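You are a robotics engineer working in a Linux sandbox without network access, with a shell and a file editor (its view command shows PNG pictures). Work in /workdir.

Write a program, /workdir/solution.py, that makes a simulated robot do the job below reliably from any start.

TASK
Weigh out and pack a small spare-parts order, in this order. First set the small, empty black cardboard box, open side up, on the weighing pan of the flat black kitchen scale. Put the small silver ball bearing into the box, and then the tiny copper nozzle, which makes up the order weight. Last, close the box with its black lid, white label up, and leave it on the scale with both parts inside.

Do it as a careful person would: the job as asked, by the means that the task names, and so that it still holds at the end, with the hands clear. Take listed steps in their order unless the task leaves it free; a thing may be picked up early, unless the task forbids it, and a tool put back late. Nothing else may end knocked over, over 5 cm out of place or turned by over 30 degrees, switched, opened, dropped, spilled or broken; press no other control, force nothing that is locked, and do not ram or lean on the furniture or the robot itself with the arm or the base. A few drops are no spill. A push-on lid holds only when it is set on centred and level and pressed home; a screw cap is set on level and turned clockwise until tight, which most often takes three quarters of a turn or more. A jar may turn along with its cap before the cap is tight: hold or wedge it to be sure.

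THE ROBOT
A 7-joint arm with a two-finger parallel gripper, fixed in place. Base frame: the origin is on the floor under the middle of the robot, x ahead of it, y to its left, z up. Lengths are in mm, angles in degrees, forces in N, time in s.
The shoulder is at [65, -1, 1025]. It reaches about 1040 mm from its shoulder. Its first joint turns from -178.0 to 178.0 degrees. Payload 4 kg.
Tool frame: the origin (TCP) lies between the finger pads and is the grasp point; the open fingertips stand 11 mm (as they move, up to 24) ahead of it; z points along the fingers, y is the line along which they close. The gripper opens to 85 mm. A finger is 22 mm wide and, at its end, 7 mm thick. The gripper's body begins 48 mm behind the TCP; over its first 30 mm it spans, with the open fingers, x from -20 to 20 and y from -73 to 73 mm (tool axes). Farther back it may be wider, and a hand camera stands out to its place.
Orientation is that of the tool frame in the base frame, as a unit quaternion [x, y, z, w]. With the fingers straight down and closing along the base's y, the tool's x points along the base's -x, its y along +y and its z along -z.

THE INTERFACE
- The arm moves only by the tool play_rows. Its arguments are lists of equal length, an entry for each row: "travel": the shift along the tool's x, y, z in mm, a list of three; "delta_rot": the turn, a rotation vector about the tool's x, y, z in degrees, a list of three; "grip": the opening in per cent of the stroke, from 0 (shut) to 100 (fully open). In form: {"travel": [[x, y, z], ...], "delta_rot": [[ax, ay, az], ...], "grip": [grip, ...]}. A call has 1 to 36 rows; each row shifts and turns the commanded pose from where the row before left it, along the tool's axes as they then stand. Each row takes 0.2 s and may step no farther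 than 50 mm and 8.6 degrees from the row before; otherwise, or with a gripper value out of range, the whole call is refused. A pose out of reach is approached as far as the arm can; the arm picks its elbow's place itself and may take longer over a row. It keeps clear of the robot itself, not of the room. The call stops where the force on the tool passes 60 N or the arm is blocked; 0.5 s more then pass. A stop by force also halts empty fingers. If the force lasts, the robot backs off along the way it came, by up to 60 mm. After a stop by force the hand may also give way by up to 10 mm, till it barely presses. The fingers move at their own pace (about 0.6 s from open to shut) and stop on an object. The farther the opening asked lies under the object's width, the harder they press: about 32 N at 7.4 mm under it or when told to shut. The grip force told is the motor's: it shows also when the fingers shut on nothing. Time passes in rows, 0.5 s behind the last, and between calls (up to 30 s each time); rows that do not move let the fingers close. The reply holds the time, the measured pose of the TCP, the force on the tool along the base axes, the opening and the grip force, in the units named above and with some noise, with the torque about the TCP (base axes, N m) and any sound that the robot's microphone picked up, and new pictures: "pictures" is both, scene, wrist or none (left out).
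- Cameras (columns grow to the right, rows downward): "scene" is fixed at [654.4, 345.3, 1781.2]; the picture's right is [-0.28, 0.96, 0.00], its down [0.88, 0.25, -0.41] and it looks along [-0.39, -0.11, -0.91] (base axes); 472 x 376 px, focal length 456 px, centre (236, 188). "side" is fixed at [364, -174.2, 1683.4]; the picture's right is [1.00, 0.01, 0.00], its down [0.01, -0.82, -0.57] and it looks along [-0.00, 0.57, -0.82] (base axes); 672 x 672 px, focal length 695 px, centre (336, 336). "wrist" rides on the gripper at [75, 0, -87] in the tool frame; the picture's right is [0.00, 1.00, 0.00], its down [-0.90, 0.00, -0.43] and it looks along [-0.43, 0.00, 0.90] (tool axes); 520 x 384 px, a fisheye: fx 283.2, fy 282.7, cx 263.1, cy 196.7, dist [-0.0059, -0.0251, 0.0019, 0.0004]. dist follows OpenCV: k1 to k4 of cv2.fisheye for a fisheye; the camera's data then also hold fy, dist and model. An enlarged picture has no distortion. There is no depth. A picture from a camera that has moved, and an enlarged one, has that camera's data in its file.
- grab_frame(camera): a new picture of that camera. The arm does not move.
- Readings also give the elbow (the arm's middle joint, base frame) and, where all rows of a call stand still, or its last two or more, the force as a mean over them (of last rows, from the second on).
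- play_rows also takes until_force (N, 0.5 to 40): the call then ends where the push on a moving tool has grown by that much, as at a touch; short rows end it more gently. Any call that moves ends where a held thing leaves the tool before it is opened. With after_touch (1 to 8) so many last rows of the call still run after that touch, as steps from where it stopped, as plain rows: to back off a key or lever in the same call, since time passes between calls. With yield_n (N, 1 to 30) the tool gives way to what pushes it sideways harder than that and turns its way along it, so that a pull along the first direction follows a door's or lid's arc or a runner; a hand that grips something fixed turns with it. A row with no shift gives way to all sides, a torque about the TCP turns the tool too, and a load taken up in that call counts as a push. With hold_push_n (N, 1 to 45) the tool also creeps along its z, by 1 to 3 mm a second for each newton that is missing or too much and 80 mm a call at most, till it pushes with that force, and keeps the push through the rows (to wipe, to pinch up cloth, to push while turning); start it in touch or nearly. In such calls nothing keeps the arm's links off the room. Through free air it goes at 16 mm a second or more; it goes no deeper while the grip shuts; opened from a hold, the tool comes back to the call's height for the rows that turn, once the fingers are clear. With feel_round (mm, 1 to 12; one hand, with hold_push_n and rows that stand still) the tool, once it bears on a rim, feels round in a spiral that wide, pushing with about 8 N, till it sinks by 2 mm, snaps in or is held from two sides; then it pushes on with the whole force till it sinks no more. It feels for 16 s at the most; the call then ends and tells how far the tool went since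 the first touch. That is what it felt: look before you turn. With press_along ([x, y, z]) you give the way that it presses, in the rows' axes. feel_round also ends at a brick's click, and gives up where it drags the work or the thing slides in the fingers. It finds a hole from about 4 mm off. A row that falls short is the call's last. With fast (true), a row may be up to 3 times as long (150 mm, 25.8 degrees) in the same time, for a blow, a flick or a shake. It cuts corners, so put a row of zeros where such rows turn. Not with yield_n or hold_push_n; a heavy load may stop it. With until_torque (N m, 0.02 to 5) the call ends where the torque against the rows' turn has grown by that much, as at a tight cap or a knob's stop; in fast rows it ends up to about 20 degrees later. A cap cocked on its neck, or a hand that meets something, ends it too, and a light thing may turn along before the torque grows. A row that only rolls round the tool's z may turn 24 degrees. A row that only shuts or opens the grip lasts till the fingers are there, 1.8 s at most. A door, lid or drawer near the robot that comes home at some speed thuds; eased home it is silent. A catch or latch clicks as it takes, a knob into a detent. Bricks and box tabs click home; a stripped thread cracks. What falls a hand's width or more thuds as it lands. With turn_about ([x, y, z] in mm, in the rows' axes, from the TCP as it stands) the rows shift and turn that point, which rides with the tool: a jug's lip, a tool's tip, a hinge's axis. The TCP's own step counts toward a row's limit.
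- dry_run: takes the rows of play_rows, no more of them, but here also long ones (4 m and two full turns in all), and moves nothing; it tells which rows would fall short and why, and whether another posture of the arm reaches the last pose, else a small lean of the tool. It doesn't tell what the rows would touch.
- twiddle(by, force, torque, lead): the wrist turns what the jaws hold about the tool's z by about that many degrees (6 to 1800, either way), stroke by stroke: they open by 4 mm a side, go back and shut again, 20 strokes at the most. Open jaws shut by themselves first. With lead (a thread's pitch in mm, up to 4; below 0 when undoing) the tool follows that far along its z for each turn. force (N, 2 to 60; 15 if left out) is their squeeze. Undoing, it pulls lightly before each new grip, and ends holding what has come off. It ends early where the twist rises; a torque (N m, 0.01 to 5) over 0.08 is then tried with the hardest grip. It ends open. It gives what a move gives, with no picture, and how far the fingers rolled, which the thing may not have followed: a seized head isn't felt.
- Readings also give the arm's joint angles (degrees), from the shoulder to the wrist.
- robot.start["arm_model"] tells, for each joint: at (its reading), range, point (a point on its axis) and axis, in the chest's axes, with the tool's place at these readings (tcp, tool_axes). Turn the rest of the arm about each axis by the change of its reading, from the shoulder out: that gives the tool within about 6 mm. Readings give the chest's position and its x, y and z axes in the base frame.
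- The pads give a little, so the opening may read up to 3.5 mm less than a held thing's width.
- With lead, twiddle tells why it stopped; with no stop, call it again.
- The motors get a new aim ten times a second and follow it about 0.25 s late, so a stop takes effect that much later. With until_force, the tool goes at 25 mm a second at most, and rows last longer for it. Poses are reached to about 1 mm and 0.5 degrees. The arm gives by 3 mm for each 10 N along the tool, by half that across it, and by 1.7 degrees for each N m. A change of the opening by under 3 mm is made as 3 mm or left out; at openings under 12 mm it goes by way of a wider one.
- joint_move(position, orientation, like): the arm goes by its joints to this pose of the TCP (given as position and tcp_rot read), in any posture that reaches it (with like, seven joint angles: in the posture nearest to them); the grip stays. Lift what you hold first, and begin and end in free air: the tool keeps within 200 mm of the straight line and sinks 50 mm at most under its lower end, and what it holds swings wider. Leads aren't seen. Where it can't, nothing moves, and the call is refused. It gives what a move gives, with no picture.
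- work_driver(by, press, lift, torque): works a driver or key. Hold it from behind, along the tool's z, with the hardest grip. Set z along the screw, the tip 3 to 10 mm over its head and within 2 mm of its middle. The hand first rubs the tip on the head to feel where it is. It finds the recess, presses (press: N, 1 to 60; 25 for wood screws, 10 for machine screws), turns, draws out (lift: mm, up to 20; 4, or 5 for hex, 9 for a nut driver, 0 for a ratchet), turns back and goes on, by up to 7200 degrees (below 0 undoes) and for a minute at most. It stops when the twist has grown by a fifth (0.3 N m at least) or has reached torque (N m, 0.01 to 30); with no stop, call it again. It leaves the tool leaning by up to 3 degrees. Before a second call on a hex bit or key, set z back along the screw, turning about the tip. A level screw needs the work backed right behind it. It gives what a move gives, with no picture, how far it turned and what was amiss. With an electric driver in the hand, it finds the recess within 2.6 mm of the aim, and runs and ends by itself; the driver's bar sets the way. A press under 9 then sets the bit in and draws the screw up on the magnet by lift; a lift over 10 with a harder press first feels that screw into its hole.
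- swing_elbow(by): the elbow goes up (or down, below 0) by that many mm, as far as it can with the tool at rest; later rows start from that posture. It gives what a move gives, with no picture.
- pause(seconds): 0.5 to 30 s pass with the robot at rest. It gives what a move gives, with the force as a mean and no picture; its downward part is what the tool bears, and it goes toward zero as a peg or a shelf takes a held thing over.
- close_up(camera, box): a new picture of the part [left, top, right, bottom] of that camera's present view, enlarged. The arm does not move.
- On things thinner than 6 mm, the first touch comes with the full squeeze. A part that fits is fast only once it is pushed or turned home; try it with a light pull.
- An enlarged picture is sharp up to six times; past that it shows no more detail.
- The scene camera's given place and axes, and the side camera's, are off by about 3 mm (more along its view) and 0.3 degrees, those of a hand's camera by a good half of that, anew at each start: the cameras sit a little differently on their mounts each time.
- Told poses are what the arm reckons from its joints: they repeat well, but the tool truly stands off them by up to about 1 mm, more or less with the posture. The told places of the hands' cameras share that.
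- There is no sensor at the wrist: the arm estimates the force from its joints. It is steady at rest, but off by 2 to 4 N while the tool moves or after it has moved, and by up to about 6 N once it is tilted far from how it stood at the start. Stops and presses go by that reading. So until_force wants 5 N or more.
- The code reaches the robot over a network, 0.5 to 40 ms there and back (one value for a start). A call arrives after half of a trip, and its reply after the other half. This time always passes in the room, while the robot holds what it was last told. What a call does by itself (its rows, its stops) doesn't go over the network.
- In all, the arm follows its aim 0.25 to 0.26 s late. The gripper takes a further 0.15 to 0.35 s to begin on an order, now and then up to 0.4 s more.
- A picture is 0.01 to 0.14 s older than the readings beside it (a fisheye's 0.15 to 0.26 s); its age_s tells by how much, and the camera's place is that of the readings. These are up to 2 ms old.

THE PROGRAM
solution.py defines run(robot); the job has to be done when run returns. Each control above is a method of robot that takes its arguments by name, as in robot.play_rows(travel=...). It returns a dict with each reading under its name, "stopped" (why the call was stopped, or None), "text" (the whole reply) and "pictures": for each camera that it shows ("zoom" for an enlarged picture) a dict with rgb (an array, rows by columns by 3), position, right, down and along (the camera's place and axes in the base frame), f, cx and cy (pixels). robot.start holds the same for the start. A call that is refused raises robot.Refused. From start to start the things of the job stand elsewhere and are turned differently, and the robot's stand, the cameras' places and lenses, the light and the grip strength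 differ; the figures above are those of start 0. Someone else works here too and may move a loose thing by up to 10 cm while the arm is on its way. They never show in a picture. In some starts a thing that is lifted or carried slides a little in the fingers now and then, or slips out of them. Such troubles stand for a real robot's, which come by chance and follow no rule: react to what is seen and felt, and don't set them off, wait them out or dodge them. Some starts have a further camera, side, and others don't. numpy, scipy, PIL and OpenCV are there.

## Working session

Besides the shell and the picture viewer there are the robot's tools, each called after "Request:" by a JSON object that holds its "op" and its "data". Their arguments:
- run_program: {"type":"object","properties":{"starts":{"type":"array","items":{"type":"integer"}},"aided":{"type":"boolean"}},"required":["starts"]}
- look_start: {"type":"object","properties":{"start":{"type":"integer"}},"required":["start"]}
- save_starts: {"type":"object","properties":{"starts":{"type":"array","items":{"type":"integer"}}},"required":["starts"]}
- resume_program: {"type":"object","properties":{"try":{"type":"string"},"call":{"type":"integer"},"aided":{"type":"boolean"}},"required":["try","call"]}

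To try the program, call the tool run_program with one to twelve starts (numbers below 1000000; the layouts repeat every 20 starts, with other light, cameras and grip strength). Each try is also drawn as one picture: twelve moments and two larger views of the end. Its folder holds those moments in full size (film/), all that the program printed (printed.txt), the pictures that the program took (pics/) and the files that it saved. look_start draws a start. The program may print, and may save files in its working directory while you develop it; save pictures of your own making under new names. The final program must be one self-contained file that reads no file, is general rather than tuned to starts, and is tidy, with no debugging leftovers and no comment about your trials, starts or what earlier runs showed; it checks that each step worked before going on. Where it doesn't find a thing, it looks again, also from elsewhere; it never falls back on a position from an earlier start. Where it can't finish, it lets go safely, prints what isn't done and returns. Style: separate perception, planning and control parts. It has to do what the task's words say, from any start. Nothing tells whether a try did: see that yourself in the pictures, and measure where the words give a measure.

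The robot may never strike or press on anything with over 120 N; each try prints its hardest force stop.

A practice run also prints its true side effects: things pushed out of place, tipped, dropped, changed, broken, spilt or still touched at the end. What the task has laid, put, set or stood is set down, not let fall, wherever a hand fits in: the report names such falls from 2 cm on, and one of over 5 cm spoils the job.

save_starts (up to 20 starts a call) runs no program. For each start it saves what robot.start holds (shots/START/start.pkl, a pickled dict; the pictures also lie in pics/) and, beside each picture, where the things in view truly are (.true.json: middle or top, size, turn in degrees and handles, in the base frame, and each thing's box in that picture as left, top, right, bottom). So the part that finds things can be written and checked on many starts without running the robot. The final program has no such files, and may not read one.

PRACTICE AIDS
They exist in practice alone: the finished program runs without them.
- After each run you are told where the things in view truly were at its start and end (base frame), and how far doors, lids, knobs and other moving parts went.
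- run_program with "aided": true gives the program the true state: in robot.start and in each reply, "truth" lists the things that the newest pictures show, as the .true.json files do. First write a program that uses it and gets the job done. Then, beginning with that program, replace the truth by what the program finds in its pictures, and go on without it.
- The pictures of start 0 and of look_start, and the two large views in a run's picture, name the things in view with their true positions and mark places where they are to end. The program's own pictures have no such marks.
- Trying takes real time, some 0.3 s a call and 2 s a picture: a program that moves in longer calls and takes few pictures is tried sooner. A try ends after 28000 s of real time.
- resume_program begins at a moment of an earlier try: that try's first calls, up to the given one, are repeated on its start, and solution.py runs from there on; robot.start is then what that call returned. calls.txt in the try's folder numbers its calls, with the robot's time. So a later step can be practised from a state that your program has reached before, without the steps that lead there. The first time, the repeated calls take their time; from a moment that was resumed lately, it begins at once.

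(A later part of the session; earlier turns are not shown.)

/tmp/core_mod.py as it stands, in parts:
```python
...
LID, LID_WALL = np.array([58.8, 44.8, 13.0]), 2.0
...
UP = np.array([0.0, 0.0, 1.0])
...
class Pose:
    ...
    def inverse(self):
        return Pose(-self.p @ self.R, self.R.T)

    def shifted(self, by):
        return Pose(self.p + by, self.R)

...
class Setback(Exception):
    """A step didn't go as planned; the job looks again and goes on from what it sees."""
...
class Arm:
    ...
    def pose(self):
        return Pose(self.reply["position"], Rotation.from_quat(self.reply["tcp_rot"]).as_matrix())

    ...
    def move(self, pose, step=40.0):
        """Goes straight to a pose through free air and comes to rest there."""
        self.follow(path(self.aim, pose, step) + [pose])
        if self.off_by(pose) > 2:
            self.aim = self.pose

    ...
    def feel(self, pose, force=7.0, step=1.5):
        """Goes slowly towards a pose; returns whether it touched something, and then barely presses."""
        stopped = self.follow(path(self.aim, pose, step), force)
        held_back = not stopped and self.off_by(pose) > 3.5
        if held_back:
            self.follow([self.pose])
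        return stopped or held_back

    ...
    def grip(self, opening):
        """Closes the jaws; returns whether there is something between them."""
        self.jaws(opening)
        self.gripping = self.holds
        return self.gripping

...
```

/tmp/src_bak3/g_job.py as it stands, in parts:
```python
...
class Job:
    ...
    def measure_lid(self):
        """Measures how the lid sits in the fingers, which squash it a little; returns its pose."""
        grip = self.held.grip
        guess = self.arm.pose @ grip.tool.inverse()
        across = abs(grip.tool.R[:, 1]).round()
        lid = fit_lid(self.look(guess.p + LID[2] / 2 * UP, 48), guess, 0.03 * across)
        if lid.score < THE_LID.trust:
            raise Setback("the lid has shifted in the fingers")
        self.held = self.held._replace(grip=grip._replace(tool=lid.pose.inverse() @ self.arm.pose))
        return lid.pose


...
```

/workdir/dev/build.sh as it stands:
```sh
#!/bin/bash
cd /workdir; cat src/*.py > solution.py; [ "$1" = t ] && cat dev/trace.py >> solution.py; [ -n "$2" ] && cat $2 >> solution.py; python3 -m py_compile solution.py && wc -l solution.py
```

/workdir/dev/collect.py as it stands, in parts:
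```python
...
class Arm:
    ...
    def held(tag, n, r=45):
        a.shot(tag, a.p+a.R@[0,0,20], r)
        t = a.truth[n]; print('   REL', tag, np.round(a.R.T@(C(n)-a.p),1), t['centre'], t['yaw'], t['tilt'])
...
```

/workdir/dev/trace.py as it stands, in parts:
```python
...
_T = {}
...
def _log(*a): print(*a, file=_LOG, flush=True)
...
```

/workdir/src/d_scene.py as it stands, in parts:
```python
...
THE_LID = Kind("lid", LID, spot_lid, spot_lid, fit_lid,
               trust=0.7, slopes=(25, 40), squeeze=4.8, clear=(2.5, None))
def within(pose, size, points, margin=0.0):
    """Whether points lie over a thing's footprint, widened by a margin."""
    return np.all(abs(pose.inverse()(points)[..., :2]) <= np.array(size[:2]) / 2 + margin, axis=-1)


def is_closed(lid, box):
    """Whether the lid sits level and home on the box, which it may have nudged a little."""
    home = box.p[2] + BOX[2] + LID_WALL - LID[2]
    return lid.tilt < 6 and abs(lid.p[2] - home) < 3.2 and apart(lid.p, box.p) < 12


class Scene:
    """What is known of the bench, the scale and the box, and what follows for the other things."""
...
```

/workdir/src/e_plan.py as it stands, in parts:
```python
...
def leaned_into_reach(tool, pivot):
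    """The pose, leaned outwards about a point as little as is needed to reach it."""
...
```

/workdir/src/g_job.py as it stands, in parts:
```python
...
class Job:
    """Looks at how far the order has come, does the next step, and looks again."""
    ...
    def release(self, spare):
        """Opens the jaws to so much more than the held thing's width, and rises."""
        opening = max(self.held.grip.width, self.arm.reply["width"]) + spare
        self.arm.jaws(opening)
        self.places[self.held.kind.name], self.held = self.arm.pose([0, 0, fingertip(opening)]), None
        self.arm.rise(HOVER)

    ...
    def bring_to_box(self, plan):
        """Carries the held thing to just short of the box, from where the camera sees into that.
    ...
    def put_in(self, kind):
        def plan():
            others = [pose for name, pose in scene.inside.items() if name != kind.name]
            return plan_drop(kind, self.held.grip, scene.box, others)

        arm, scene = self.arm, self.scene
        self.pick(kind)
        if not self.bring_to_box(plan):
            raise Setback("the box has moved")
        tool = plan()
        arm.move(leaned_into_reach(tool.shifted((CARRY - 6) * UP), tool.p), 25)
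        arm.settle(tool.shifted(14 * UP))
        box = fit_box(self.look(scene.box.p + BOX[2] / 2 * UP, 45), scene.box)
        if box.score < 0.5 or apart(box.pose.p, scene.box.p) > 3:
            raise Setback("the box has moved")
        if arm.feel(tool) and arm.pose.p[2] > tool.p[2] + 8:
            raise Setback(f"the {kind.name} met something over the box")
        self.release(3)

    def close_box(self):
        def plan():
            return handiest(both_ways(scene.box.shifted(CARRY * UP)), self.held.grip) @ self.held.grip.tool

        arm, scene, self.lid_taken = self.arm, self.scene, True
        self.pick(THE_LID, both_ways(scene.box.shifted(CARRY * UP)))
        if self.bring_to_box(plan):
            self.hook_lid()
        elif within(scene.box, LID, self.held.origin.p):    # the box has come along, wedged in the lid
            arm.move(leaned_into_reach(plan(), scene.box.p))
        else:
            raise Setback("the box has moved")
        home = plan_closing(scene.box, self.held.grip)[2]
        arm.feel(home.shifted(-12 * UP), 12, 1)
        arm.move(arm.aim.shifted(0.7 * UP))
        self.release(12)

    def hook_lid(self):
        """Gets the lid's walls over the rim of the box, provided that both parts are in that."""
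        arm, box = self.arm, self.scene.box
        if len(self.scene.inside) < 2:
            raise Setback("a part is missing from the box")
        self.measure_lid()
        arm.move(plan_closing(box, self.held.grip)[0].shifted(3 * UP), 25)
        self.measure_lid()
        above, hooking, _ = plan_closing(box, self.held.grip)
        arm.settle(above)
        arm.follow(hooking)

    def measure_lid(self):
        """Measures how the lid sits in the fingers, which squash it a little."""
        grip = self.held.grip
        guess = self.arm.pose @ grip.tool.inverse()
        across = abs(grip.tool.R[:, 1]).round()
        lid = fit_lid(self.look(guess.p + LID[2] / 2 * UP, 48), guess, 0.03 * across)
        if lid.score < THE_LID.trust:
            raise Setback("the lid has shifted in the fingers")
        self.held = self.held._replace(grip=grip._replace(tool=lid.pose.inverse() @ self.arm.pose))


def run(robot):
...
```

Request:
{"op": "run_program", "data": {"starts": [130,6,13,11,17,2,8,3], "aided": true}}

```text
start 130: the program ran to its end; ended at 376 s after 337 calls; force stops 0; side effects: none; picture: runs/026_start130/film.png
truly, at the start (base frame, mm): nozzle box middle [424.0, 234.0, 887.0], turned 158.0 degrees; kitchen scale pan top [409.0, 508.0, 898.0], turned -45.0 degrees; ball bearing middle [574.0, 137.0, 883.0], turned 143.0 degrees; copper nozzle middle [578.0, 279.0, 886.0], turned -49.0 degrees; nozzle box lid middle [346.0, 332.0, 886.0], turned 144.0 degrees; kitchen scale tare button middle [374.0, 395.0, 899.0], slid to -0.0 (shut 0.0, open 2.0); kitchen scale middle [396.0, 495.0, 889.0], turned -45.0 degrees
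truly, at the end (base frame, mm): nozzle box middle [412.0, 538.0, 905.0], turned -138.0 degrees; kitchen scale pan top [409.0, 508.0, 898.0], turned -45.0 degrees; ball bearing middle [413.0, 533.0, 903.0], turned -99.0 degrees; copper nozzle middle [421.0, 549.0, 906.0], turned -20.0 degrees; nozzle box lid middle [412.0, 538.0, 908.0], turned -138.0 degrees; kitchen scale middle [396.0, 495.0, 889.0], turned -45.0 degrees; kitchen scale tare button middle [374.0, 395.0, 899.0], slid to -0.0 (shut 0.0, open 2.0); frame corner screw middle [317.0, 702.0, 902.0], turned to 0.0 degrees (shut 0.0, open 1440.0); frame corner middle [354.0, 708.0, 889.0], turned -45.0 degrees; steel parts dish middle [686.0, 495.0, 901.0], turned -45.0 degrees; orange test cube middle [664.0, 644.0, 890.0], turned 5.0 degrees; white test cube middle [705.0, 621.0, 890.0], turned -20.0 degrees; glass wash jar middle [226.0, 820.0, 925.0], turned -45.0 degrees; blue test cube middle [724.0, 580.0, 890.0], turned -45.0 degrees; filament dryer dial middle [476.0, 873.0, 923.0], turned to 0.0 degrees (shut 0.0, open 180.0); filament dryer cord middle [649.0, 778.0, 891.0]
truly, parts that move: kitchen scale tare button slides from 0 (shut) to 2 (open) mm: -0 at the start, -0 to -0 on the way, -0 at the end; spares case latch slides from 0 (shut) to 26 (open) mm: 0 at the start, 0 to 0 on the way, 0 at the end; spares case lid turns from 0 (shut) to 96 (open) degrees: -0 at the start, -0 to -0 on the way, -0 at the end; frame corner screw turns from 0 (shut) to 1440 (open) degrees: 0 at the start, 0 to 0 on the way, 0 at the end; filament dryer dial turns from 0 (shut) to 180 (open) degrees: 0 at the start, 0 to 0 on the way, 0 at the end
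Trying again: the box has moved.
Done: the box stands closed on the scale with the bearing and the nozzle in it.

start 6: the program ran to its end; ended at 372 s after 333 calls; force stops 0; side effects: none; picture: runs/026_start6/film.png
truly, at the start (base frame, mm): nozzle box middle [554.0, 210.0, 887.0], turned 22.0 degrees; kitchen scale pan top [409.0, 508.0, 898.0], turned -45.0 degrees; ball bearing middle [761.0, 121.0, 883.0], turned 15.0 degrees; copper nozzle middle [636.0, 207.0, 886.0], turned 133.0 degrees; nozzle box lid middle [433.0, 359.0, 886.0], turned 41.0 degrees
truly, at the end (base frame, mm): nozzle box middle [409.0, 527.0, 905.0], turned 44.0 degrees; kitchen scale pan top [409.0, 508.0, 898.0], turned -45.0 degrees; ball bearing middle [409.0, 522.0, 903.0], turned -167.0 degrees; copper nozzle middle [419.0, 537.0, 906.0], turned 167.0 degrees; nozzle box lid middle [409.0, 528.0, 908.0], turned 44.0 degrees; kitchen scale middle [396.0, 495.0, 889.0], turned -45.0 degrees; kitchen scale tare button middle [374.0, 395.0, 899.0], slid to -0.0 (shut 0.0, open 2.0); frame corner screw middle [317.0, 702.0, 902.0], turned to 0.0 degrees (shut 0.0, open 1440.0); frame corner middle [354.0, 708.0, 889.0], turned -45.0 degrees; steel parts dish middle [686.0, 495.0, 901.0], turned -45.0 degrees; orange test cube middle [664.0, 644.0, 890.0], turned 5.0 degrees; white test cube middle [705.0, 621.0, 890.0], turned -20.0 degrees; blue test cube middle [724.0, 580.0, 890.0], turned -45.0 degrees; glass wash jar middle [226.0, 820.0, 925.0], turned -45.0 degrees; filament dryer dial middle [476.0, 873.0, 923.0], turned to 0.0 degrees (shut 0.0, open 180.0); filament dryer cord middle [649.0, 778.0, 891.0]
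truly, parts that move: kitchen scale tare button slides from 0 (shut) to 2 (open) mm: -0 at the start, -0 to -0 on the way, -0 at the end; spares case latch slides from 0 (shut) to 26 (open) mm: 0 at the start, 0 to 0 on the way, 0 at the end; spares case lid turns from 0 (shut) to 96 (open) degrees: -0 at the start, -0 to -0 on the way, -0 at the end; frame corner screw turns from 0 (shut) to 1440 (open) degrees: 0 at the start, 0 to 0 on the way, 0 at the end; filament dryer dial turns from 0 (shut) to 180 (open) degrees: 0 at the start, 0 to 0 on the way, 0 at the end; printer door turns from 0 (shut) to 100 (open) degrees: 57.1 at the start, 57.1 to 57.1 on the way, 57.1 at the end; printer menu dial turns from 0 (shut) to 240 (open) degrees: 0 at the start, 0 to 0 on the way, 0 at the end
Trying again: the thing slipped out of the fingers.
Trying again: the fingers met something on the way to the lid.
Done: the box stands closed on the scale with the bearing and the nozzle in it.

start 13: the program ran to its end; ended at 406 s after 358 calls; force stops 0; side effects: none; picture: runs/026_start13/film.png
truly, at the start (base frame, mm): nozzle box middle [579.0, 362.0, 887.0], turned -46.0 degrees; kitchen scale pan top [479.0, 508.0, 898.0], turned -45.0 degrees; ball bearing middle [687.0, 289.0, 883.0], turned -55.0 degrees; copper nozzle middle [489.0, 350.0, 886.0], turned -72.0 degrees; nozzle box lid middle [698.0, 195.0, 886.0], turned 123.0 degrees; kitchen scale tare button middle [445.0, 395.0, 899.0], slid to -0.0 (shut 0.0, open 2.0); kitchen scale middle [466.0, 495.0, 889.0], turned -45.0 degrees
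truly, at the end (base frame, mm): nozzle box middle [472.0, 554.0, 905.0], turned 46.0 degrees; kitchen scale pan top [479.0, 508.0, 898.0], turned -45.0 degrees; ball bearing middle [474.0, 548.0, 903.0], turned 53.0 degrees; copper nozzle middle [481.0, 566.0, 906.0], turned -69.0 degrees; nozzle box lid middle [472.0, 555.0, 908.0], turned -134.0 degrees; kitchen scale middle [467.0, 495.0, 889.0], turned -45.0 degrees; kitchen scale tare button middle [445.0, 396.0, 899.0], slid to -0.0 (shut 0.0, open 2.0); frame corner screw middle [387.0, 702.0, 902.0], turned to 0.0 degrees (shut 0.0, open 1440.0); frame corner middle [425.0, 708.0, 889.0], turned -45.0 degrees; steel parts dish middle [756.0, 495.0, 901.0], turned -45.0 degrees; orange test cube middle [735.0, 644.0, 890.0], turned 5.0 degrees; glass wash jar middle [297.0, 820.0, 925.0], turned -45.0 degrees; white test cube middle [776.0, 621.0, 890.0], turned -20.0 degrees; filament dryer dial middle [547.0, 873.0, 923.0], turned to 0.0 degrees (shut 0.0, open 180.0); blue test cube middle [795.0, 580.0, 890.0], turned -45.0 degrees; filament dryer cord middle [720.0, 778.0, 891.0]
truly, parts that move: kitchen scale tare button slides from 0 (shut) to 2 (open) mm: -0 at the start, -0 to -0 on the way, -0 at the end; spares case latch slides from 0 (shut) to 26 (open) mm: 0 at the start, 0 to 0 on the way, 0 at the end; spares case lid turns from 0 (shut) to 96 (open) degrees: -0 at the start, -0 to -0 on the way, -0 at the end; frame corner screw turns from 0 (shut) to 1440 (open) degrees: 0 at the start, 0 to 0 on the way, 0 at the end; filament dryer dial turns from 0 (shut) to 180 (open) degrees: 0 at the start, 0 to 0 on the way, 0 at the end
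Done: the box stands closed on the scale with the bearing and the nozzle in it.

start 11: the program ran to its end; ended at 370 s after 327 calls; force stops 0; side effects: none; picture: runs/026_start11/film.png
truly, at the start (base frame, mm): nozzle box middle [586.0, 282.0, 887.0], turned -180.0 degrees; kitchen scale pan top [408.0, 579.0, 898.0], turned -45.0 degrees; ball bearing middle [647.0, 316.0, 883.0], turned 146.0 degrees; copper nozzle middle [239.0, 475.0, 886.0], turned -58.0 degrees; nozzle box lid middle [635.0, 211.0, 886.0], turned -151.0 degrees; kitchen scale tare button middle [374.0, 466.0, 899.0], slid to -0.0 (shut 0.0, open 2.0); kitchen scale middle [396.0, 566.0, 889.0], turned -45.0 degrees
truly, at the end (base frame, mm): nozzle box middle [407.0, 609.0, 905.0], turned -135.0 degrees; kitchen scale pan top [408.0, 579.0, 898.0], turned -45.0 degrees; ball bearing middle [410.0, 607.0, 903.0], turned -113.0 degrees; copper nozzle middle [417.0, 622.0, 906.0], turned -74.0 degrees; nozzle box lid middle [407.0, 610.0, 908.0], turned -135.0 degrees; kitchen scale middle [396.0, 566.0, 889.0], turned -45.0 degrees; kitchen scale tare button middle [374.0, 466.0, 899.0], slid to -0.0 (shut 0.0, open 2.0); frame corner screw middle [316.0, 772.0, 902.0], turned to 0.0 degrees (shut 0.0, open 1440.0); frame corner middle [354.0, 779.0, 889.0], turned -45.0 degrees; steel parts dish middle [686.0, 566.0, 901.0], turned -45.0 degrees; orange test cube middle [664.0, 714.0, 890.0], turned 5.0 degrees; white test cube middle [705.0, 692.0, 890.0], turned -20.0 degrees; glass wash jar middle [226.0, 891.0, 925.0], turned -45.0 degrees; blue test cube middle [724.0, 651.0, 890.0], turned -45.0 degrees; filament dryer dial middle [476.0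, 943.0, 923.0], turned to 0.0 degrees (shut 0.0, open 180.0); filament dryer cord middle [649.0, 849.0, 891.0]
truly, parts that move: kitchen scale tare button slides from 0 (shut) to 2 (open) mm: -0 at the start, -0 to -0 on the way, -0 at the end; spares case latch slides from 0 (shut) to 26 (open) mm: 0 at the start, 0 to 0 on the way, 0 at the end; spares case lid turns from 0 (shut) to 96 (open) degrees: -0 at the start, -0 to -0 on the way, -0 at the end; frame corner screw turns from 0 (shut) to 1440 (open) degrees: 0 at the start, 0 to 0 on the way, 0 at the end; filament dryer dial turns from 0 (shut) to 180 (open) degrees: 0 at the start, 0 to 0 on the way, 0 at the end; printer door turns from 0 (shut) to 100 (open) degrees: 57.1 at the start, 57.1 to 57.1 on the way, 57.1 at the end
Trying again: the thing slipped out of the fingers.
Done: the box stands closed on the scale with the bearing and the nozzle in it.

start 17: the program ran to its end; ended at 357 s after 312 calls; force stops 0; side effects: none; picture: runs/026_start17/film.png
truly, at the start (base frame, mm): nozzle box middle [533.0, 393.0, 887.0], turned -21.0 degrees; kitchen scale pan top [444.0, 543.0, 898.0], turned -45.0 degrees; ball bearing middle [467.0, 376.0, 883.0], turned 96.0 degrees; copper nozzle middle [623.0, 227.0, 886.0], turned -137.0 degrees; nozzle box lid middle [598.0, 180.0, 886.0], turned 40.0 degrees
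truly, at the end (base frame, mm): nozzle box middle [454.0, 558.0, 905.0], turned 45.0 degrees; kitchen scale pan top [444.0, 543.0, 898.0], turned -45.0 degrees; ball bearing middle [447.0, 560.0, 903.0], turned -178.0 degrees; copper nozzle middle [455.0, 579.0, 906.0], turned -134.0 degrees; nozzle box lid middle [454.0, 559.0, 908.0], turned 45.0 degrees; kitchen scale middle [431.0, 531.0, 889.0], turned -45.0 degrees; kitchen scale tare button middle [409.0, 431.0, 899.0], slid to -0.0 (shut 0.0, open 2.0); frame corner screw middle [352.0, 737.0, 902.0], turned to 0.0 degrees (shut 0.0, open 1440.0); frame corner middle [389.0, 744.0, 889.0], turned -45.0 degrees; steel parts dish middle [721.0, 531.0, 901.0], turned -45.0 degrees; orange test cube middle [700.0, 679.0, 890.0], turned 5.0 degrees; white test cube middle [741.0, 656.0, 890.0], turned -20.0 degrees; blue test cube middle [759.0, 615.0, 890.0], turned -45.0 degrees; glass wash jar middle [261.0, 856.0, 925.0], turned -45.0 degrees; filament dryer dial middle [512.0, 908.0, 923.0], turned to 0.0 degrees (shut 0.0, open 180.0); filament dryer cord middle [684.0, 813.0, 891.0]
truly, parts that move: spares case latch slides from 0 (shut) to 26 (open) mm: 0 at the start, 0 to 0 on the way, 0 at the end; spares case lid turns from 0 (shut) to 96 (open) degrees: -0 at the start, -0 to -0 on the way, -0 at the end; kitchen scale tare button slides from 0 (shut) to 2 (open) mm: -0 at the start, -0 to -0 on the way, -0 at the end; frame corner screw turns from 0 (shut) to 1440 (open) degrees: 0 at the start, 0 to 0 on the way, 0 at the end; filament dryer dial turns from 0 (shut) to 180 (open) degrees: 0 at the start, 0 to 0 on the way, 0 at the end
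Trying again: the lid has moved.
Done: the box stands closed on the scale with the bearing and the nozzle in it.

start 2: the program ran to its end; ended at 361 s after 326 calls; force stops 0; side effects: none; picture: runs/026_start2/film.png
truly, at the start (base frame, mm): nozzle box middle [543.0, 83.0, 887.0], turned -39.0 degrees; kitchen scale pan top [409.0, 437.0, 898.0], turned -45.0 degrees; ball bearing middle [605.0, 322.0, 883.0], turned 165.0 degrees; copper nozzle middle [245.0, 334.0, 886.0], turned -156.0 degrees; nozzle box lid middle [409.0, 164.0, 886.0], turned 74.0 degrees; kitchen scale tare button middle [374.0, 325.0, 899.0], slid to -0.0 (shut 0.0, open 2.0)
truly, at the end (base frame, mm): nozzle box middle [416.0, 459.0, 905.0], turned 46.0 degrees; kitchen scale pan top [409.0, 437.0, 898.0], turned -45.0 degrees; ball bearing middle [409.0, 461.0, 903.0], turned -112.0 degrees; copper nozzle middle [418.0, 481.0, 906.0], turned -163.0 degrees; nozzle box lid middle [416.0, 460.0, 908.0], turned 46.0 degrees; kitchen scale middle [396.0, 424.0, 889.0], turned -45.0 degrees; kitchen scale tare button middle [374.0, 325.0, 899.0], slid to -0.0 (shut 0.0, open 2.0); frame corner screw middle [317.0, 631.0, 902.0], turned to 0.0 degrees (shut 0.0, open 1440.0); frame corner middle [354.0, 637.0, 889.0], turned -45.0 degrees; steel parts dish middle [686.0, 424.0, 901.0], turned -45.0 degrees; orange test cube middle [665.0, 573.0, 890.0], turned 5.0 degrees; white test cube middle [706.0, 550.0, 890.0], turned -20.0 degrees; blue test cube middle [724.0, 509.0, 890.0], turned -45.0 degrees; glass wash jar middle [226.0, 750.0, 925.0], turned -45.0 degrees; filament dryer dial middle [477.0, 802.0, 923.0], turned to 0.0 degrees (shut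 0.0, open 180.0); filament dryer cord middle [649.0, 707.0, 891.0]
truly, parts that move: kitchen scale tare button slides from 0 (shut) to 2 (open) mm: -0 at the start, -0 to -0 on the way, -0 at the end; spares case latch slides from 0 (shut) to 26 (open) mm: 0 at the start, 0 to 0 on the way, 0 at the end; spares case lid turns from 0 (shut) to 96 (open) degrees: -0 at the start, -0 to -0 on the way, -0 at the end; frame corner screw turns from 0 (shut) to 1440 (open) degrees: 0 at the start, 0 to 0 on the way, 0 at the end; filament dryer dial turns from 0 (shut) to 180 (open) degrees: 0 at the start, 0 to 0 on the way, 0 at the end
Trying again: the bearing has moved.
Trying again: the lid has moved.
Done: the box stands closed on the scale with the bearing and the nozzle in it.

start 8: the program ran to its end; ended at 394 s after 346 calls; force stops 0; side effects: none; picture: runs/026_start8/film.png
truly, at the start (base frame, mm): nozzle box middle [497.0, 91.0, 887.0], turned -137.0 degrees; kitchen scale pan top [373.0, 472.0, 898.0], turned -45.0 degrees; ball bearing middle [542.0, 253.0, 883.0], turned 99.0 degrees; copper nozzle middle [569.0, 160.0, 886.0], turned 166.0 degrees; nozzle box lid middle [709.0, 127.0, 886.0], turned 150.0 degrees; spares case latch middle [733.0, 266.0, 965.0], slid to 0.0 (shut 0.0, open 26.0); spares case lid middle [805.0, 278.0, 977.0], turned to -0.0 degrees (shut 0.0, open 96.0); kitchen scale tare button middle [339.0, 360.0, 899.0], slid to -0.0 (shut 0.0, open 2.0); spares case middle [803.0, 278.0, 924.0], turned -80.0 degrees; steel parts dish middle [651.0, 460.0, 901.0], turned -45.0 degrees; kitchen scale middle [361.0, 460.0, 889.0], turned -45.0 degrees
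truly, at the end (base frame, mm): nozzle box middle [372.0, 502.0, 905.0], turned -136.0 degrees; kitchen scale pan top [373.0, 472.0, 898.0], turned -45.0 degrees; ball bearing middle [373.0, 496.0, 903.0], turned -158.0 degrees; copper nozzle middle [380.0, 512.0, 906.0], turned -160.0 degrees; nozzle box lid middle [373.0, 503.0, 908.0], turned -136.0 degrees; kitchen scale middle [361.0, 460.0, 889.0], turned -45.0 degrees; kitchen scale tare button middle [339.0, 360.0, 899.0], slid to -0.0 (shut 0.0, open 2.0); frame corner screw middle [281.0, 666.0, 902.0], turned to 0.0 degrees (shut 0.0, open 1440.0); frame corner middle [319.0, 673.0, 889.0], turned -45.0 degrees; steel parts dish middle [651.0, 460.0, 901.0], turned -45.0 degrees; orange test cube middle [629.0, 608.0, 890.0], turned 5.0 degrees; white test cube middle [670.0, 585.0, 890.0], turned -20.0 degrees; glass wash jar middle [191.0, 785.0, 925.0], turned -45.0 degrees; blue test cube middle [689.0, 544.0, 890.0], turned -45.0 degrees; filament dryer dial middle [441.0, 837.0, 923.0], turned to 0.0 degrees (shut 0.0, open 180.0); filament dryer cord middle [614.0, 742.0, 891.0]
truly, parts that move: spares case latch slides from 0 (shut) to 26 (open) mm: 0 at the start, 0 to 0 on the way, 0 at the end; spares case lid turns from 0 (shut) to 96 (open) degrees: -0 at the start, -0 to -0 on the way, -0 at the end; kitchen scale tare button slides from 0 (shut) to 2 (open) mm: -0 at the start, -0 to -0 on the way, -0 at the end; frame corner screw turns from 0 (shut) to 1440 (open) degrees: 0 at the start, 0 to 0 on the way, 0 at the end; printer door turns from 0 (shut) to 100 (open) degrees: 57.1 at the start, 57.1 to 57.1 on the way, 57.1 at the end; printer menu dial turns from 0 (shut) to 240 (open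) degrees: 0 at the start, 0 to 0 on the way, 0 at the end; filament dryer dial turns from 0 (shut) to 180 (open) degrees: 0 at the start, 0 to 0 on the way, 0 at the end
Trying again: the box has moved.
Done: the box stands closed on the scale with the bearing and the nozzle in it.

start 3: the program ran to its end; ended at 230 s after 192 calls; force stops 0; side effects: none; picture: runs/026_start3/film.png
truly, at the start (base frame, mm): nozzle box middle [486.0, 372.0, 887.0], turned 155.0 degrees; kitchen scale pan top [444.0, 543.0, 898.0], turned -45.0 degrees; ball bearing middle [515.0, 310.0, 883.0], turned -47.0 degrees; copper nozzle middle [558.0, 501.0, 886.0], turned -29.0 degrees; nozzle box lid middle [616.0, 256.0, 886.0], turned 81.0 degrees; kitchen scale tare button middle [409.0, 431.0, 899.0], slid to -0.0 (shut 0.0, open 2.0); kitchen scale middle [431.0, 531.0, 889.0], turned -45.0 degrees
truly, at the end (base frame, mm): nozzle box middle [449.0, 543.0, 905.0], turned -137.0 degrees; kitchen scale pan top [444.0, 543.0, 898.0], turned -45.0 degrees; ball bearing middle [450.0, 538.0, 903.0], turned 53.0 degrees; copper nozzle middle [458.0, 556.0, 906.0], turned -80.0 degrees; nozzle box lid middle [426.0, 560.0, 920.0], turned 46.0 degrees; kitchen scale middle [431.0, 531.0, 889.0], turned -45.0 degrees; kitchen scale tare button middle [409.0, 431.0, 899.0], slid to -0.0 (shut 0.0, open 2.0); frame corner screw middle [352.0, 737.0, 902.0], turned to 0.0 degrees (shut 0.0, open 1440.0); frame corner middle [389.0, 744.0, 889.0], turned -45.0 degrees; steel parts dish middle [721.0, 531.0, 901.0], turned -45.0 degrees; orange test cube middle [700.0, 679.0, 890.0], turned 5.0 degrees; white test cube middle [741.0, 656.0, 890.0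], turned -20.0 degrees; blue test cube middle [759.0, 615.0, 890.0], turned -45.0 degrees; glass wash jar middle [261.0, 856.0, 925.0], turned -45.0 degrees; filament dryer dial middle [512.0, 908.0, 923.0], turned to 0.0 degrees (shut 0.0, open 180.0); filament dryer cord middle [684.0, 813.0, 891.0]
truly, parts that move: kitchen scale tare button slides from 0 (shut) to 2 (open) mm: -0 at the start, -0 to -0 on the way, -0 at the end; spares case lid turns from 0 (shut) to 96 (open) degrees: -0 at the start, -0 to -0 on the way, -0 at the end; spares case latch slides from 0 (shut) to 26 (open) mm: 0 at the start, 0 to 0 on the way, 0 at the end; frame corner screw turns from 0 (shut) to 1440 (open) degrees: 0 at the start, 0 to 0 on the way, 0 at the end; filament dryer dial turns from 0 (shut) to 180 (open) degrees: 0 at the start, 0 to 0 on the way, 0 at the end
Trying again: the lid has moved.
Not done: the box is not closed (the lid was not found).
```

```bash
cd /workdir && for d in runs/026_*; do echo -n "$(basename $d): "; grep STRESS $d/log.txt | awk '{v=$2; ok=($0~/ ok /)?"+":"F"; printf "%s%s ", v, ok}'; echo; done; grep -h "STRESS.*FAIL" runs/026_*/log.txt; grep -h "STRESS.* ok .*False" runs/026_*/log.txt; awk '/^STRESS/{n++} n>=1' runs/026_start3/log.txt | grep -v "   #" | cut -c1-170 | head -60
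```

```text
026_start11: B+ A+ B+ A+ B+ A+ B+ A+ 
026_start13: B+ A+ B+ AF B+ A+ B+ AF B+ 
026_start130: BF A+ B+ A+ B+ A+ B+ A+ 
026_start17: B+ A+ B+ A+ B+ A+ B+ A+ 
026_start2: B+ A+ B+ A+ B+ A+ B+ A+ 
026_start3: BF AF 
026_start6: B+ A+ B+ A+ B+ A+ B+ A+ 
026_start8: B+ A+ B+ A+ B+ A+ B+ A+ 
STRESS A [-1.2 -0.5 -2.2] FAIL [475.0, 522.0, 917.0] 22 said False
STRESS A [-0.3 -0.4 -2.4] FAIL [472.0, 542.0, 918.0] 22 said False
STRESS B [-0.7 -1.   0.7] FAIL [405.0, 513.0, 913.0] 12 said False
STRESS B [-1.4  0.3  2.3] FAIL [438.0, 549.0, 918.0] 21 said False
STRESS A [-1.4  0.3  2.3] FAIL [426.0, 560.0, 920.0] 90 said False
STRESS B [-0.5 -1.4  1.9] ok [453.0, 549.0, 908.0] 0 said False
STRESS B [-1.4  0.3  2.3] FAIL [438.0, 549.0, 918.0] 21 said False
find( lid V46 [445.6 542.4 913. ] 16 True) -> 0.71[441.7 545.5 897.4 y-128.0 t0.0] 0.0s TRUE [438.0, 549.0, 918.0] y46.0 t21 foot899.0
find( lid V47 [441.7 545.5 897.4] 12) -> 1.00[445.5 542.9 913.2 y-133.6 t21.3] 0.5s TRUE [438.0, 549.0, 918.0] y46.0 t21 foot899.0
locate( lid) -> ([445.5 542.9 913.2 y-133.6 t21.3],V46) 0.6s TRUE [438.0, 549.0, 918.0] y46.0 t21 foot899.0
plan_grip(lid [445.5 542.9 913.2 y-133.6 t21.3] arr(1563, 3) 897.36 ([444.4 541.6 920.5 y44.9 t0.0],[444.4 541.6 920.5 y-135.1 t0.0]) False ()) -> grip[0.0 0.0 25.1 y180.
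confirm( lid V48 [445.5 542.9 913.2 y-133.6 t21.3]) -> [444.9 543.0 912.2 y-133.4 t21.5] 0.0s TRUE [438.0, 549.0, 918.0] y46.0 t21 foot899.0
confirm( lid V49 [444.9 543.0 912.2 y-133.4 t21.5]) -> None 0.1s TRUE [429.0, 558.0, 921.0] y45.0 t81 foot898.0
pick( lid ([444.4 541.6 920.5 y44.9 t0.0],[444.4 541.6 920.5 y-135.1 t0.0])) RAISED Setback the lid has moved TRUE [429.0, 558.0, 921.0] y45.0 t81 foot898.0
let_go() -> None 0.0s
find( lid V50 [444.4 541.6 896.5] 35) -> None 0.8s TRUE [426.0, 560.0, 920.0] y46.0 t90 foot898.0
lid_on_box() -> None 0.8s TRUE [426.0, 560.0, 920.0] y46.0 t90 foot898.0
find( box V51 [445.3 541.4 897.4] 16 True) -> 0.88[449.9 543.8 897.4 y45.0 t0.0] 0.1s TRUE [449.0, 543.0, 905.0] y-137.0 t0 foot898.0
find( box V52 [449.9 543.8 897.4] 12) -> 1.00[449.2 542.9 897.0 y42.6 t0.0] 0.7s TRUE [449.0, 543.0, 905.0] y-137.0 t0 foot898.0
locate( box) -> ([449.2 542.9 897.0 y42.6 t0.0],V51) 0.9s TRUE [449.0, 543.0, 905.0] y-137.0 t0 foot898.0
find_scale( V51 [430.6 530.4 879.4] 110) -> True 0.3s
contents( V53) -> {bearing[450.4 537.9 899.0 y42.6 t0.0],nozzle[458.1 555.8 899.0 y-123.9 t0.0]} 0.0s
next_step() -> close_box 2.0s
STRESS A [-1.4  0.3  2.3] FAIL [426.0, 560.0, 920.0] 90 said False
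find( lid V54 [445.5 542.9 913.2] 16 True) -> None 0.0s TRUE [426.0, 560.0, 920.0] y46.0 t90 foot898.0
find( lid V54 [445.5 542.9 913.2] 120 True) -> None 0.3s TRUE [426.0, 560.0, 920.0] y46.0 t90 foot898.0
glimpse( lid V55) -> None 0.6s TRUE [426.0, 560.0, 920.0] y46.0 t90 foot898.0
glimpse( lid V56) -> None 0.7s TRUE [426.0, 560.0, 920.0] y46.0 t90 foot898.0
glimpse( lid V57) -> None 0.6s TRUE [426.0, 560.0, 920.0] y46.0 t90 foot898.0
glimpse( lid V58) -> None 0.6s TRUE [426.0, 560.0, 920.0] y46.0 t90 foot898.0
glimpse( lid V59) -> None 0.6s TRUE [426.0, 560.0, 920.0] y46.0 t90 foot898.0
glimpse( lid V60) -> None 0.6s TRUE [426.0, 560.0, 920.0] y46.0 t90 foot898.0
find( lid V61 [443.3 543.1 897.4] 16 True) -> None 0.0s TRUE [426.0, 560.0, 920.0] y46.0 t90 foot898.0
find( lid V61 [443.3 543.1 897.4] 120 True) -> None 0.3s TRUE [426.0, 560.0, 920.0] y46.0 t90 foot898.0
glimpse( lid V62) -> None 0.8s TRUE [426.0, 560.0, 920.0] y46.0 t90 foot898.0
glimpse( lid V63) -> None 0.8s TRUE [426.0, 560.0, 920.0] y46.0 t90 foot898.0
glimpse( lid V64) -> None 0.8s TRUE [426.0, 560.0, 920.0] y46.0 t90 foot898.0
glimpse( lid V65) -> None 0.7s TRUE [426.0, 560.0, 920.0] y46.0 t90 foot898.0
glimpse( lid V66) -> None 0.7s TRUE [426.0, 560.0, 920.0] y46.0 t90 foot898.0
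glimpse( lid V67) -> None 0.6s TRUE [426.0, 560.0, 920.0] y46.0 t90 foot898.0
glimpse( lid V68) -> None 0.6s TRUE [426.0, 560.0, 920.0] y46.0 t90 foot898.0
glimpse( lid V69) -> None 0.7s TRUE [426.0, 560.0, 920.0] y46.0 t90 foot898.0
glimpse( lid V70) -> None 0.6s TRUE [426.0, 560.0, 920.0] y46.0 t90 foot898.0
glimpse( lid V71) -> None 0.6s TRUE [426.0, 560.0, 920.0] y46.0 t90 foot898.0
glimpse( lid V72) -> None 0.6s TRUE [426.0, 560.0, 920.0] y46.0 t90 foot898.0
glimpse( lid V73) -> None 0.6s TRUE [426.0, 560.0, 920.0] y46.0 t90 foot898.0
find( lid V74 [443.3 543.1 897.4] 16 True) -> None 0.0s TRUE [426.0, 560.0, 920.0] y46.0 t90 foot898.0
find( lid V74 [443.3 543.1 897.4] 120 True) -> None 0.2s TRUE [426.0, 560.0, 920.0] y46.0 t90 foot898.0
locate( lid) RAISED GiveUp the lid was not found TRUE [426.0, 560.0, 920.0] y46.0 t90 foot898.0
pick( lid ([449.2 542.9 921.0 y42.6 t0.0],[449.2 542.9 921.0 y-137.4 t0.0])) RAISED GiveUp the lid was not found TRUE [426.0, 560.0, 920.0] y46.0 t90 foot898.0
let_go() -> None 0.0s
PEAK_MB 305 CPU 40
```

View /workdir/runs/026_start3/film.png

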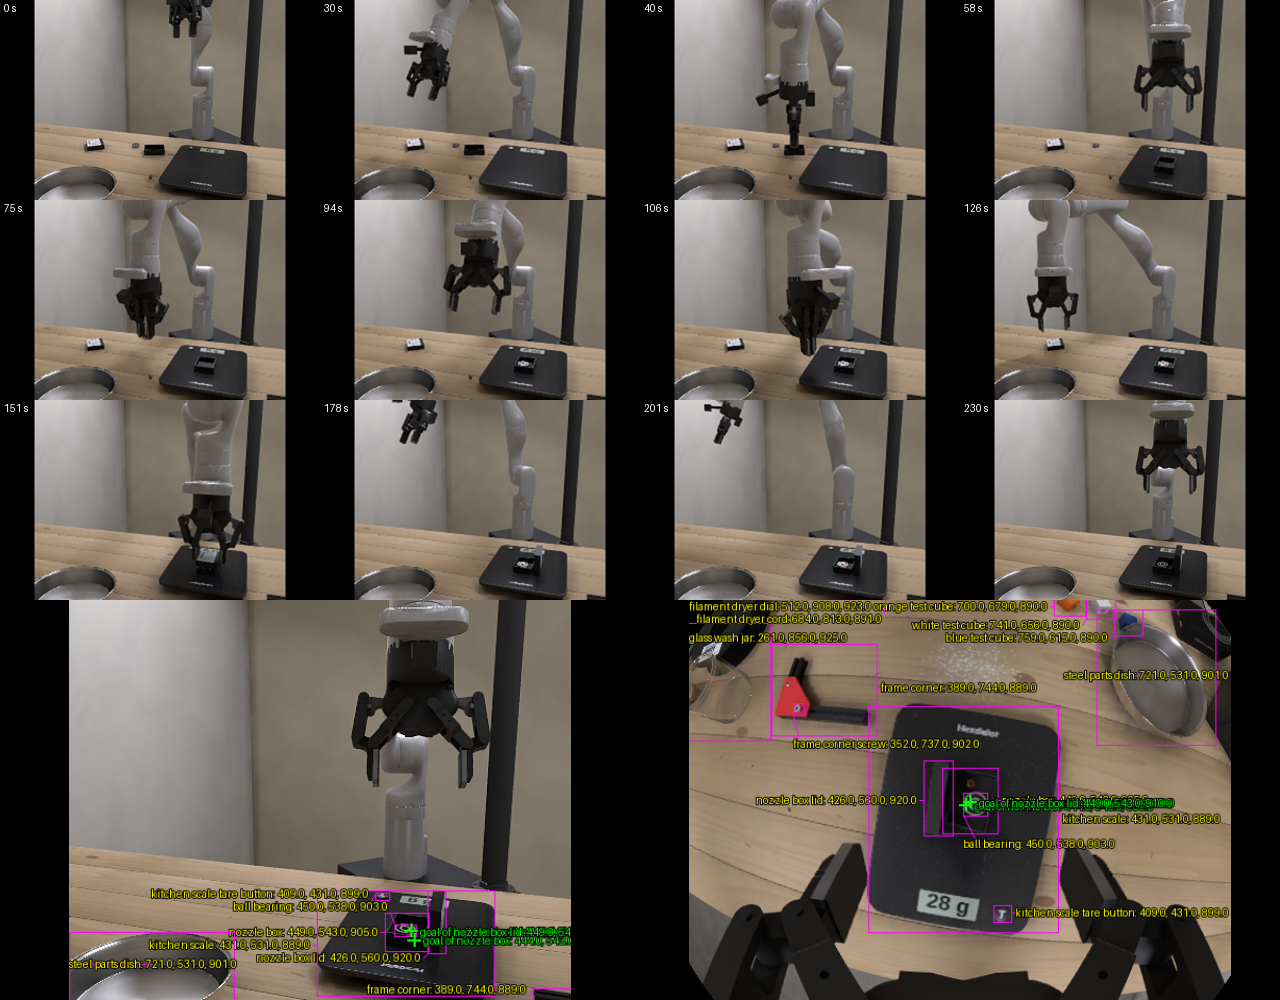

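```bash
cd /workdir && for s in 130 3; do awk '/^bring_to_box/{b=""} {b=b"\n"$0} /^STRESS/{print b; exit}' runs/026_start$s/log.txt | grep -v "close_" | cut -c1-170 | head -16; grep -B3 "^bring_to_box" runs/026_start$s/log.txt | grep "^confirm" | sed -n 3p | cut -c1-170; done
```

```text
bring_to_box( plan) -> True 0.3s TRUE [407.0, 506.0, 905.0] y-136.0 t0 foot898.0
measure_lid() -> None 0.0s TRUE [452.0, 459.0, 929.0] y-136.0 t1 foot923.0
   #124 play_ n4 [408.1 495.5 951.8 y134.1 t13.3] w58.1/20.2 F[0.8, 0.6, -1.1] j3=-45.5 j4=70.8 t145.0  
measure_lid() -> None 0.0s TRUE [407.0, 499.0, 938.0] y-137.0 t13 foot923.0
   #126 play_ n2 [408.1 495.3 948.3 y134.1 t13.3] w58.1/19.8 F[0.6, 0.0, 0.0] j3=-45.3 j4=71.1 t146.0  
   #127 play_ n2 [407.3 496.7 948.3 y134.6 t13.4] w58.1/19.7 F[-0.1, -0.6, -0.7] j3=-45.6 j4=70.5 t146.9  
   #128 play_ n18 [406.8 510.8 933.5 y133.6 t0.8] w58.1/19.6 F[-0.7, -0.8, 3.3] j3=-40.0 j4=54.6 t151.0  
   #129 play_ n19 [406.4 512.3 921.6 y133.6 t0.9] w58.8/18.9 F[-1.3, 0.0, 13.8] j3=-39.8 j4=55.4 t155.3  
   #130 play_ n1 [406.0 513.0 922.3 y133.6 t0.9] w58.8/18.7 F[0.5, 0.2, 2.4] j3=-39.7 j4=55.4 t156.0  
   #131 play_ n2 [405.8 513.0 922.5 y133.6 t0.9] w58.8/18.6 F[-0.1, 1.2, 0.5] j3=-39.8 j4=55.4 t156.9  
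   #132 play_ n1 [405.8 513.0 922.4 y133.6 t0.9] w70.7/0.1 F[0.0, 1.4, -0.4] j3=-39.8 j4=55.4 t158.0  
   #133 play_ n4 [405.8 513.7 964.1 y133.7 t1.0] w70.7/0.0 F[1.6, -0.4, -1.8] j3=-40.0 j4=50.2 t159.3  
   #134 play_ n14 [389.9 482.6 957.5 y55.6 t25.5] w85.1/0.0 F[-1.7, 0.1, -0.4] j3=-21.6 j4=95.3 t162.7  
find( lid V51 [407.2 506.1 897.7] 35) -> 1.00[406.6 514.4 906.8 y-136.5 t12.0] 0.1s TRUE [405.0, 513.0, 913.0] y-136.0 t12 foot901.0
lid_on_box() -> [406.6 514.4 906.8 y-136.5 t12.0] 0.1s TRUE [405.0, 513.0, 913.0] y-136.0 t12 foot901.0
confirm( box V48 [407.3 506.3 897.1 y43.9 t0.0] 30) -> [407.2 506.1 897.7 y43.9 t0.0] 0.1s TRUE [407.0, 506.0, 905.0] y-136.0 t0 foot898.0

bring_to_box( plan) -> True 0.3s TRUE [445.0, 542.0, 905.0] y-135.0 t0 foot898.0
measure_lid() -> None 0.0s TRUE [399.0, 496.0, 929.0] y45.0 t0 foot923.0
   #117 play_ n4 [444.9 533.4 954.5 y44.3 t13.0] w44.0/15.5 F[1.0, -0.6, 1.5] j3=-15.9 j4=55.4 t141.6  
measure_lid() -> None 0.0s TRUE [444.0, 537.0, 938.0] y44.0 t13 foot923.0
   #119 play_ n2 [445.0 533.2 951.5 y44.4 t12.9] w44.0/15.6 F[0.9, -0.2, 2.0] j3=-15.9 j4=55.7 t142.6  
   #120 play_ n2 [444.1 534.0 950.6 y43.7 t13.0] w44.0/15.4 F[0.2, -0.1, 1.3] j3=-17.5 j4=56.1 t143.5  
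   #121 play_ n18 [442.8 548.2 936.3 y44.5 t0.1] w44.0/15.9 F[0.4, -1.3, 5.0] j3=-11.6 j4=33.5 t147.6  
   #122 play_ n19 [442.9 549.5 933.7 y44.5 t0.3] w44.0/17.8 F[0.3, 0.0, 0.9] j3=-11.5 j4=34.1 t150.9 stopped in row 14: the force on the tool changed b 
   #123 play_ n2 [443.0 548.4 935.4 y44.5 t0.4] w44.0/18.0 F[0.9, -0.1, 0.3] j3=-11.6 j4=34.5 t151.8  
   #124 play_ n1 [443.0 548.4 935.4 y44.5 t0.4] w57.1/0.0 F[0.9, -0.1, 0.4] j3=-11.6 j4=34.5 t152.9  
   #125 play_ n4 [443.3 548.6 977.1 y44.5 t0.4] w57.1/0.1 F[-0.1, -0.2, 0.3] j3=-11.3 j4=25.9 t154.2  
   #126 play_ n6 [427.3 515.7 956.6 y54.9 t25.4] w85.1/0.1 F[-0.2, -0.6, -0.6] j3=-16.9 j4=85.3 t156.1  
find( lid V45 [444.4 541.6 896.5] 35) -> 1.00[445.6 542.4 913.0 y-133.7 t21.3] 0.9s TRUE [438.0, 549.0, 918.0] y46.0 t21 foot899.0
lid_on_box() -> [445.6 542.4 913.0 y-133.7 t21.3] 0.9s TRUE [438.0, 549.0, 918.0] y46.0 t21 foot899.0
is_closed([445.6 542.4 913.0 y-133.7 t21.3] [444.4 541.6 896.5 y44.9 t0.0]) -> False 0.0s
confirm( box V42 [445.3 541.4 897.4 y44.8 t0.0] 30) -> [444.4 541.6 896.5 y44.9 t0.0] 0.1s TRUE [445.0, 542.0, 905.0] y-135.0 t0 foot898.0
```

```bash
cd /workdir && python3 - <<'EOF'
p='src/g_job.py'; s=open(p).read()
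a=s.index("        if self.bring_to_box(plan):\n            self.hook_lid()"); b=s.index("    def hook_lid(self):")
s=s[:a]+'''        if not self.bring_to_box(plan):
            raise Setback("the box has moved")
        self.hook_lid()
        if not self.press_lid():
            if self.bring_to_box(plan):
                raise Setback("the lid didn't go on")
            arm.move(leaned_into_reach(plan(), scene.box.p))    # the box has come along, wedged in the lid
            self.press_lid()
        arm.move(arm.aim.shifted(0.7 * UP))
        self.release(12)

'''+s[b:]
s=s.replace('''    def measure_lid(self):''','''    def press_lid(self):
        """Presses the lid down; returns whether it has gone home."""
        home = plan_closing(self.scene.box, self.held.grip)[2]
        self.arm.feel(home.shifted(-12 * UP), 12, 1)
        return is_closed(self.measure_lid(), self.scene.box)

    def measure_lid(self):''')
s=s.replace('''which squash it a little."""''','''which squash it a little; returns its pose."""''').replace('''lid.pose.inverse() @ self.arm.pose))
''','''lid.pose.inverse() @ self.arm.pose))
        return lid.pose
''')
open(p,'w').write(s)
EOF
cat > dev/inject4.py <<'EOF'


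# ---- dev: many closings, end-on and side-on grips in turn, small errors put in
_rng = np.random.default_rng()
_st = dict(n=0, var="N", err=np.zeros(3))
_pcB = plan_closing
def plan_closing(box, grip):
    return _pcB(box.shifted(_st["err"]), grip)
_le = leanings
def leanings(kind, heading, width, shift, lying):
    if kind is THE_LID and _st["var"] == "E" and heading % 180 == 0: return iter(())
    return _le(kind, heading, width, shift, lying)
_ns = Job.next_step
Job.MOST_STEPS = 26
_pl = Job.press_lid
def _pl2(self):
    f = self.arm.reply["gripper_force"], self.arm.reply["width"], self.arm.reply["wrist_force"][2]
    ok = _pl(self); t = _T["nozzle box lid"]
    _log("STRESS", "E" if self.held.grip.width > 50 else "N", "ok" if t["centre"][2] < 909.5 and t["tilt"] < 2 else "FAIL", ok, _st["err"].round(1), f, t["centre"], t["tilt"])
    return ok
Job.press_lid = _pl2
def _ns2(self):
    step = _ns(self)
    again = step is None and _st["n"] < 7
    if again or (step == self.close_box and _st["n"] == 0):
        step = self.close_box
        _st["n"] += 1
        _st["var"], _st["err"] = "NE"[_st["n"] > 1], _rng.uniform(-1, 1, 3) * 0.8
    else:
        _st["var"], _st["err"] = "N", np.zeros(3)
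    return step
Job.next_step = _ns2
Scene.learn_height = (lambda f: lambda s, p: None if s.box and within(s.box, LID, p.p) and _st["n"] else f(s, p))(Scene.learn_height)
EOF
dev/build.sh t dev/inject4.py; for d in runs/02[34]_*; do echo -n "${d##*start}:$(grep -A2 -m1 '^pick( lid' $d/log.txt | grep -o 'w[0-9.]*/[0-9.]*' | head -1) "; done
```

```text
1485 solution.py
300:w44.0/15.0 301:w44.3/13.3 302:w43.9/14.9 303:w44.0/14.0 304:w44.0/15.3 305:w43.9/17.3 306:w58.0/13.9 307:w44.5/13.2 308:w44.6/12.7 309:w43.9/14.0 310:w58.0/19.1 311:w44.6/13.9 130:w57.7/19.7 217:w43.6/19.1 218:w44.0/15.5 309:w43.9/14.7 312:w44.4/13.9 313:w44.4/18.1 314:w44.4/13.1 315:w44.1/18.4 316:w43.9/15.2 317:w43.9/13.4 318:w44.0/14.8 319:w43.9/18.4 
```

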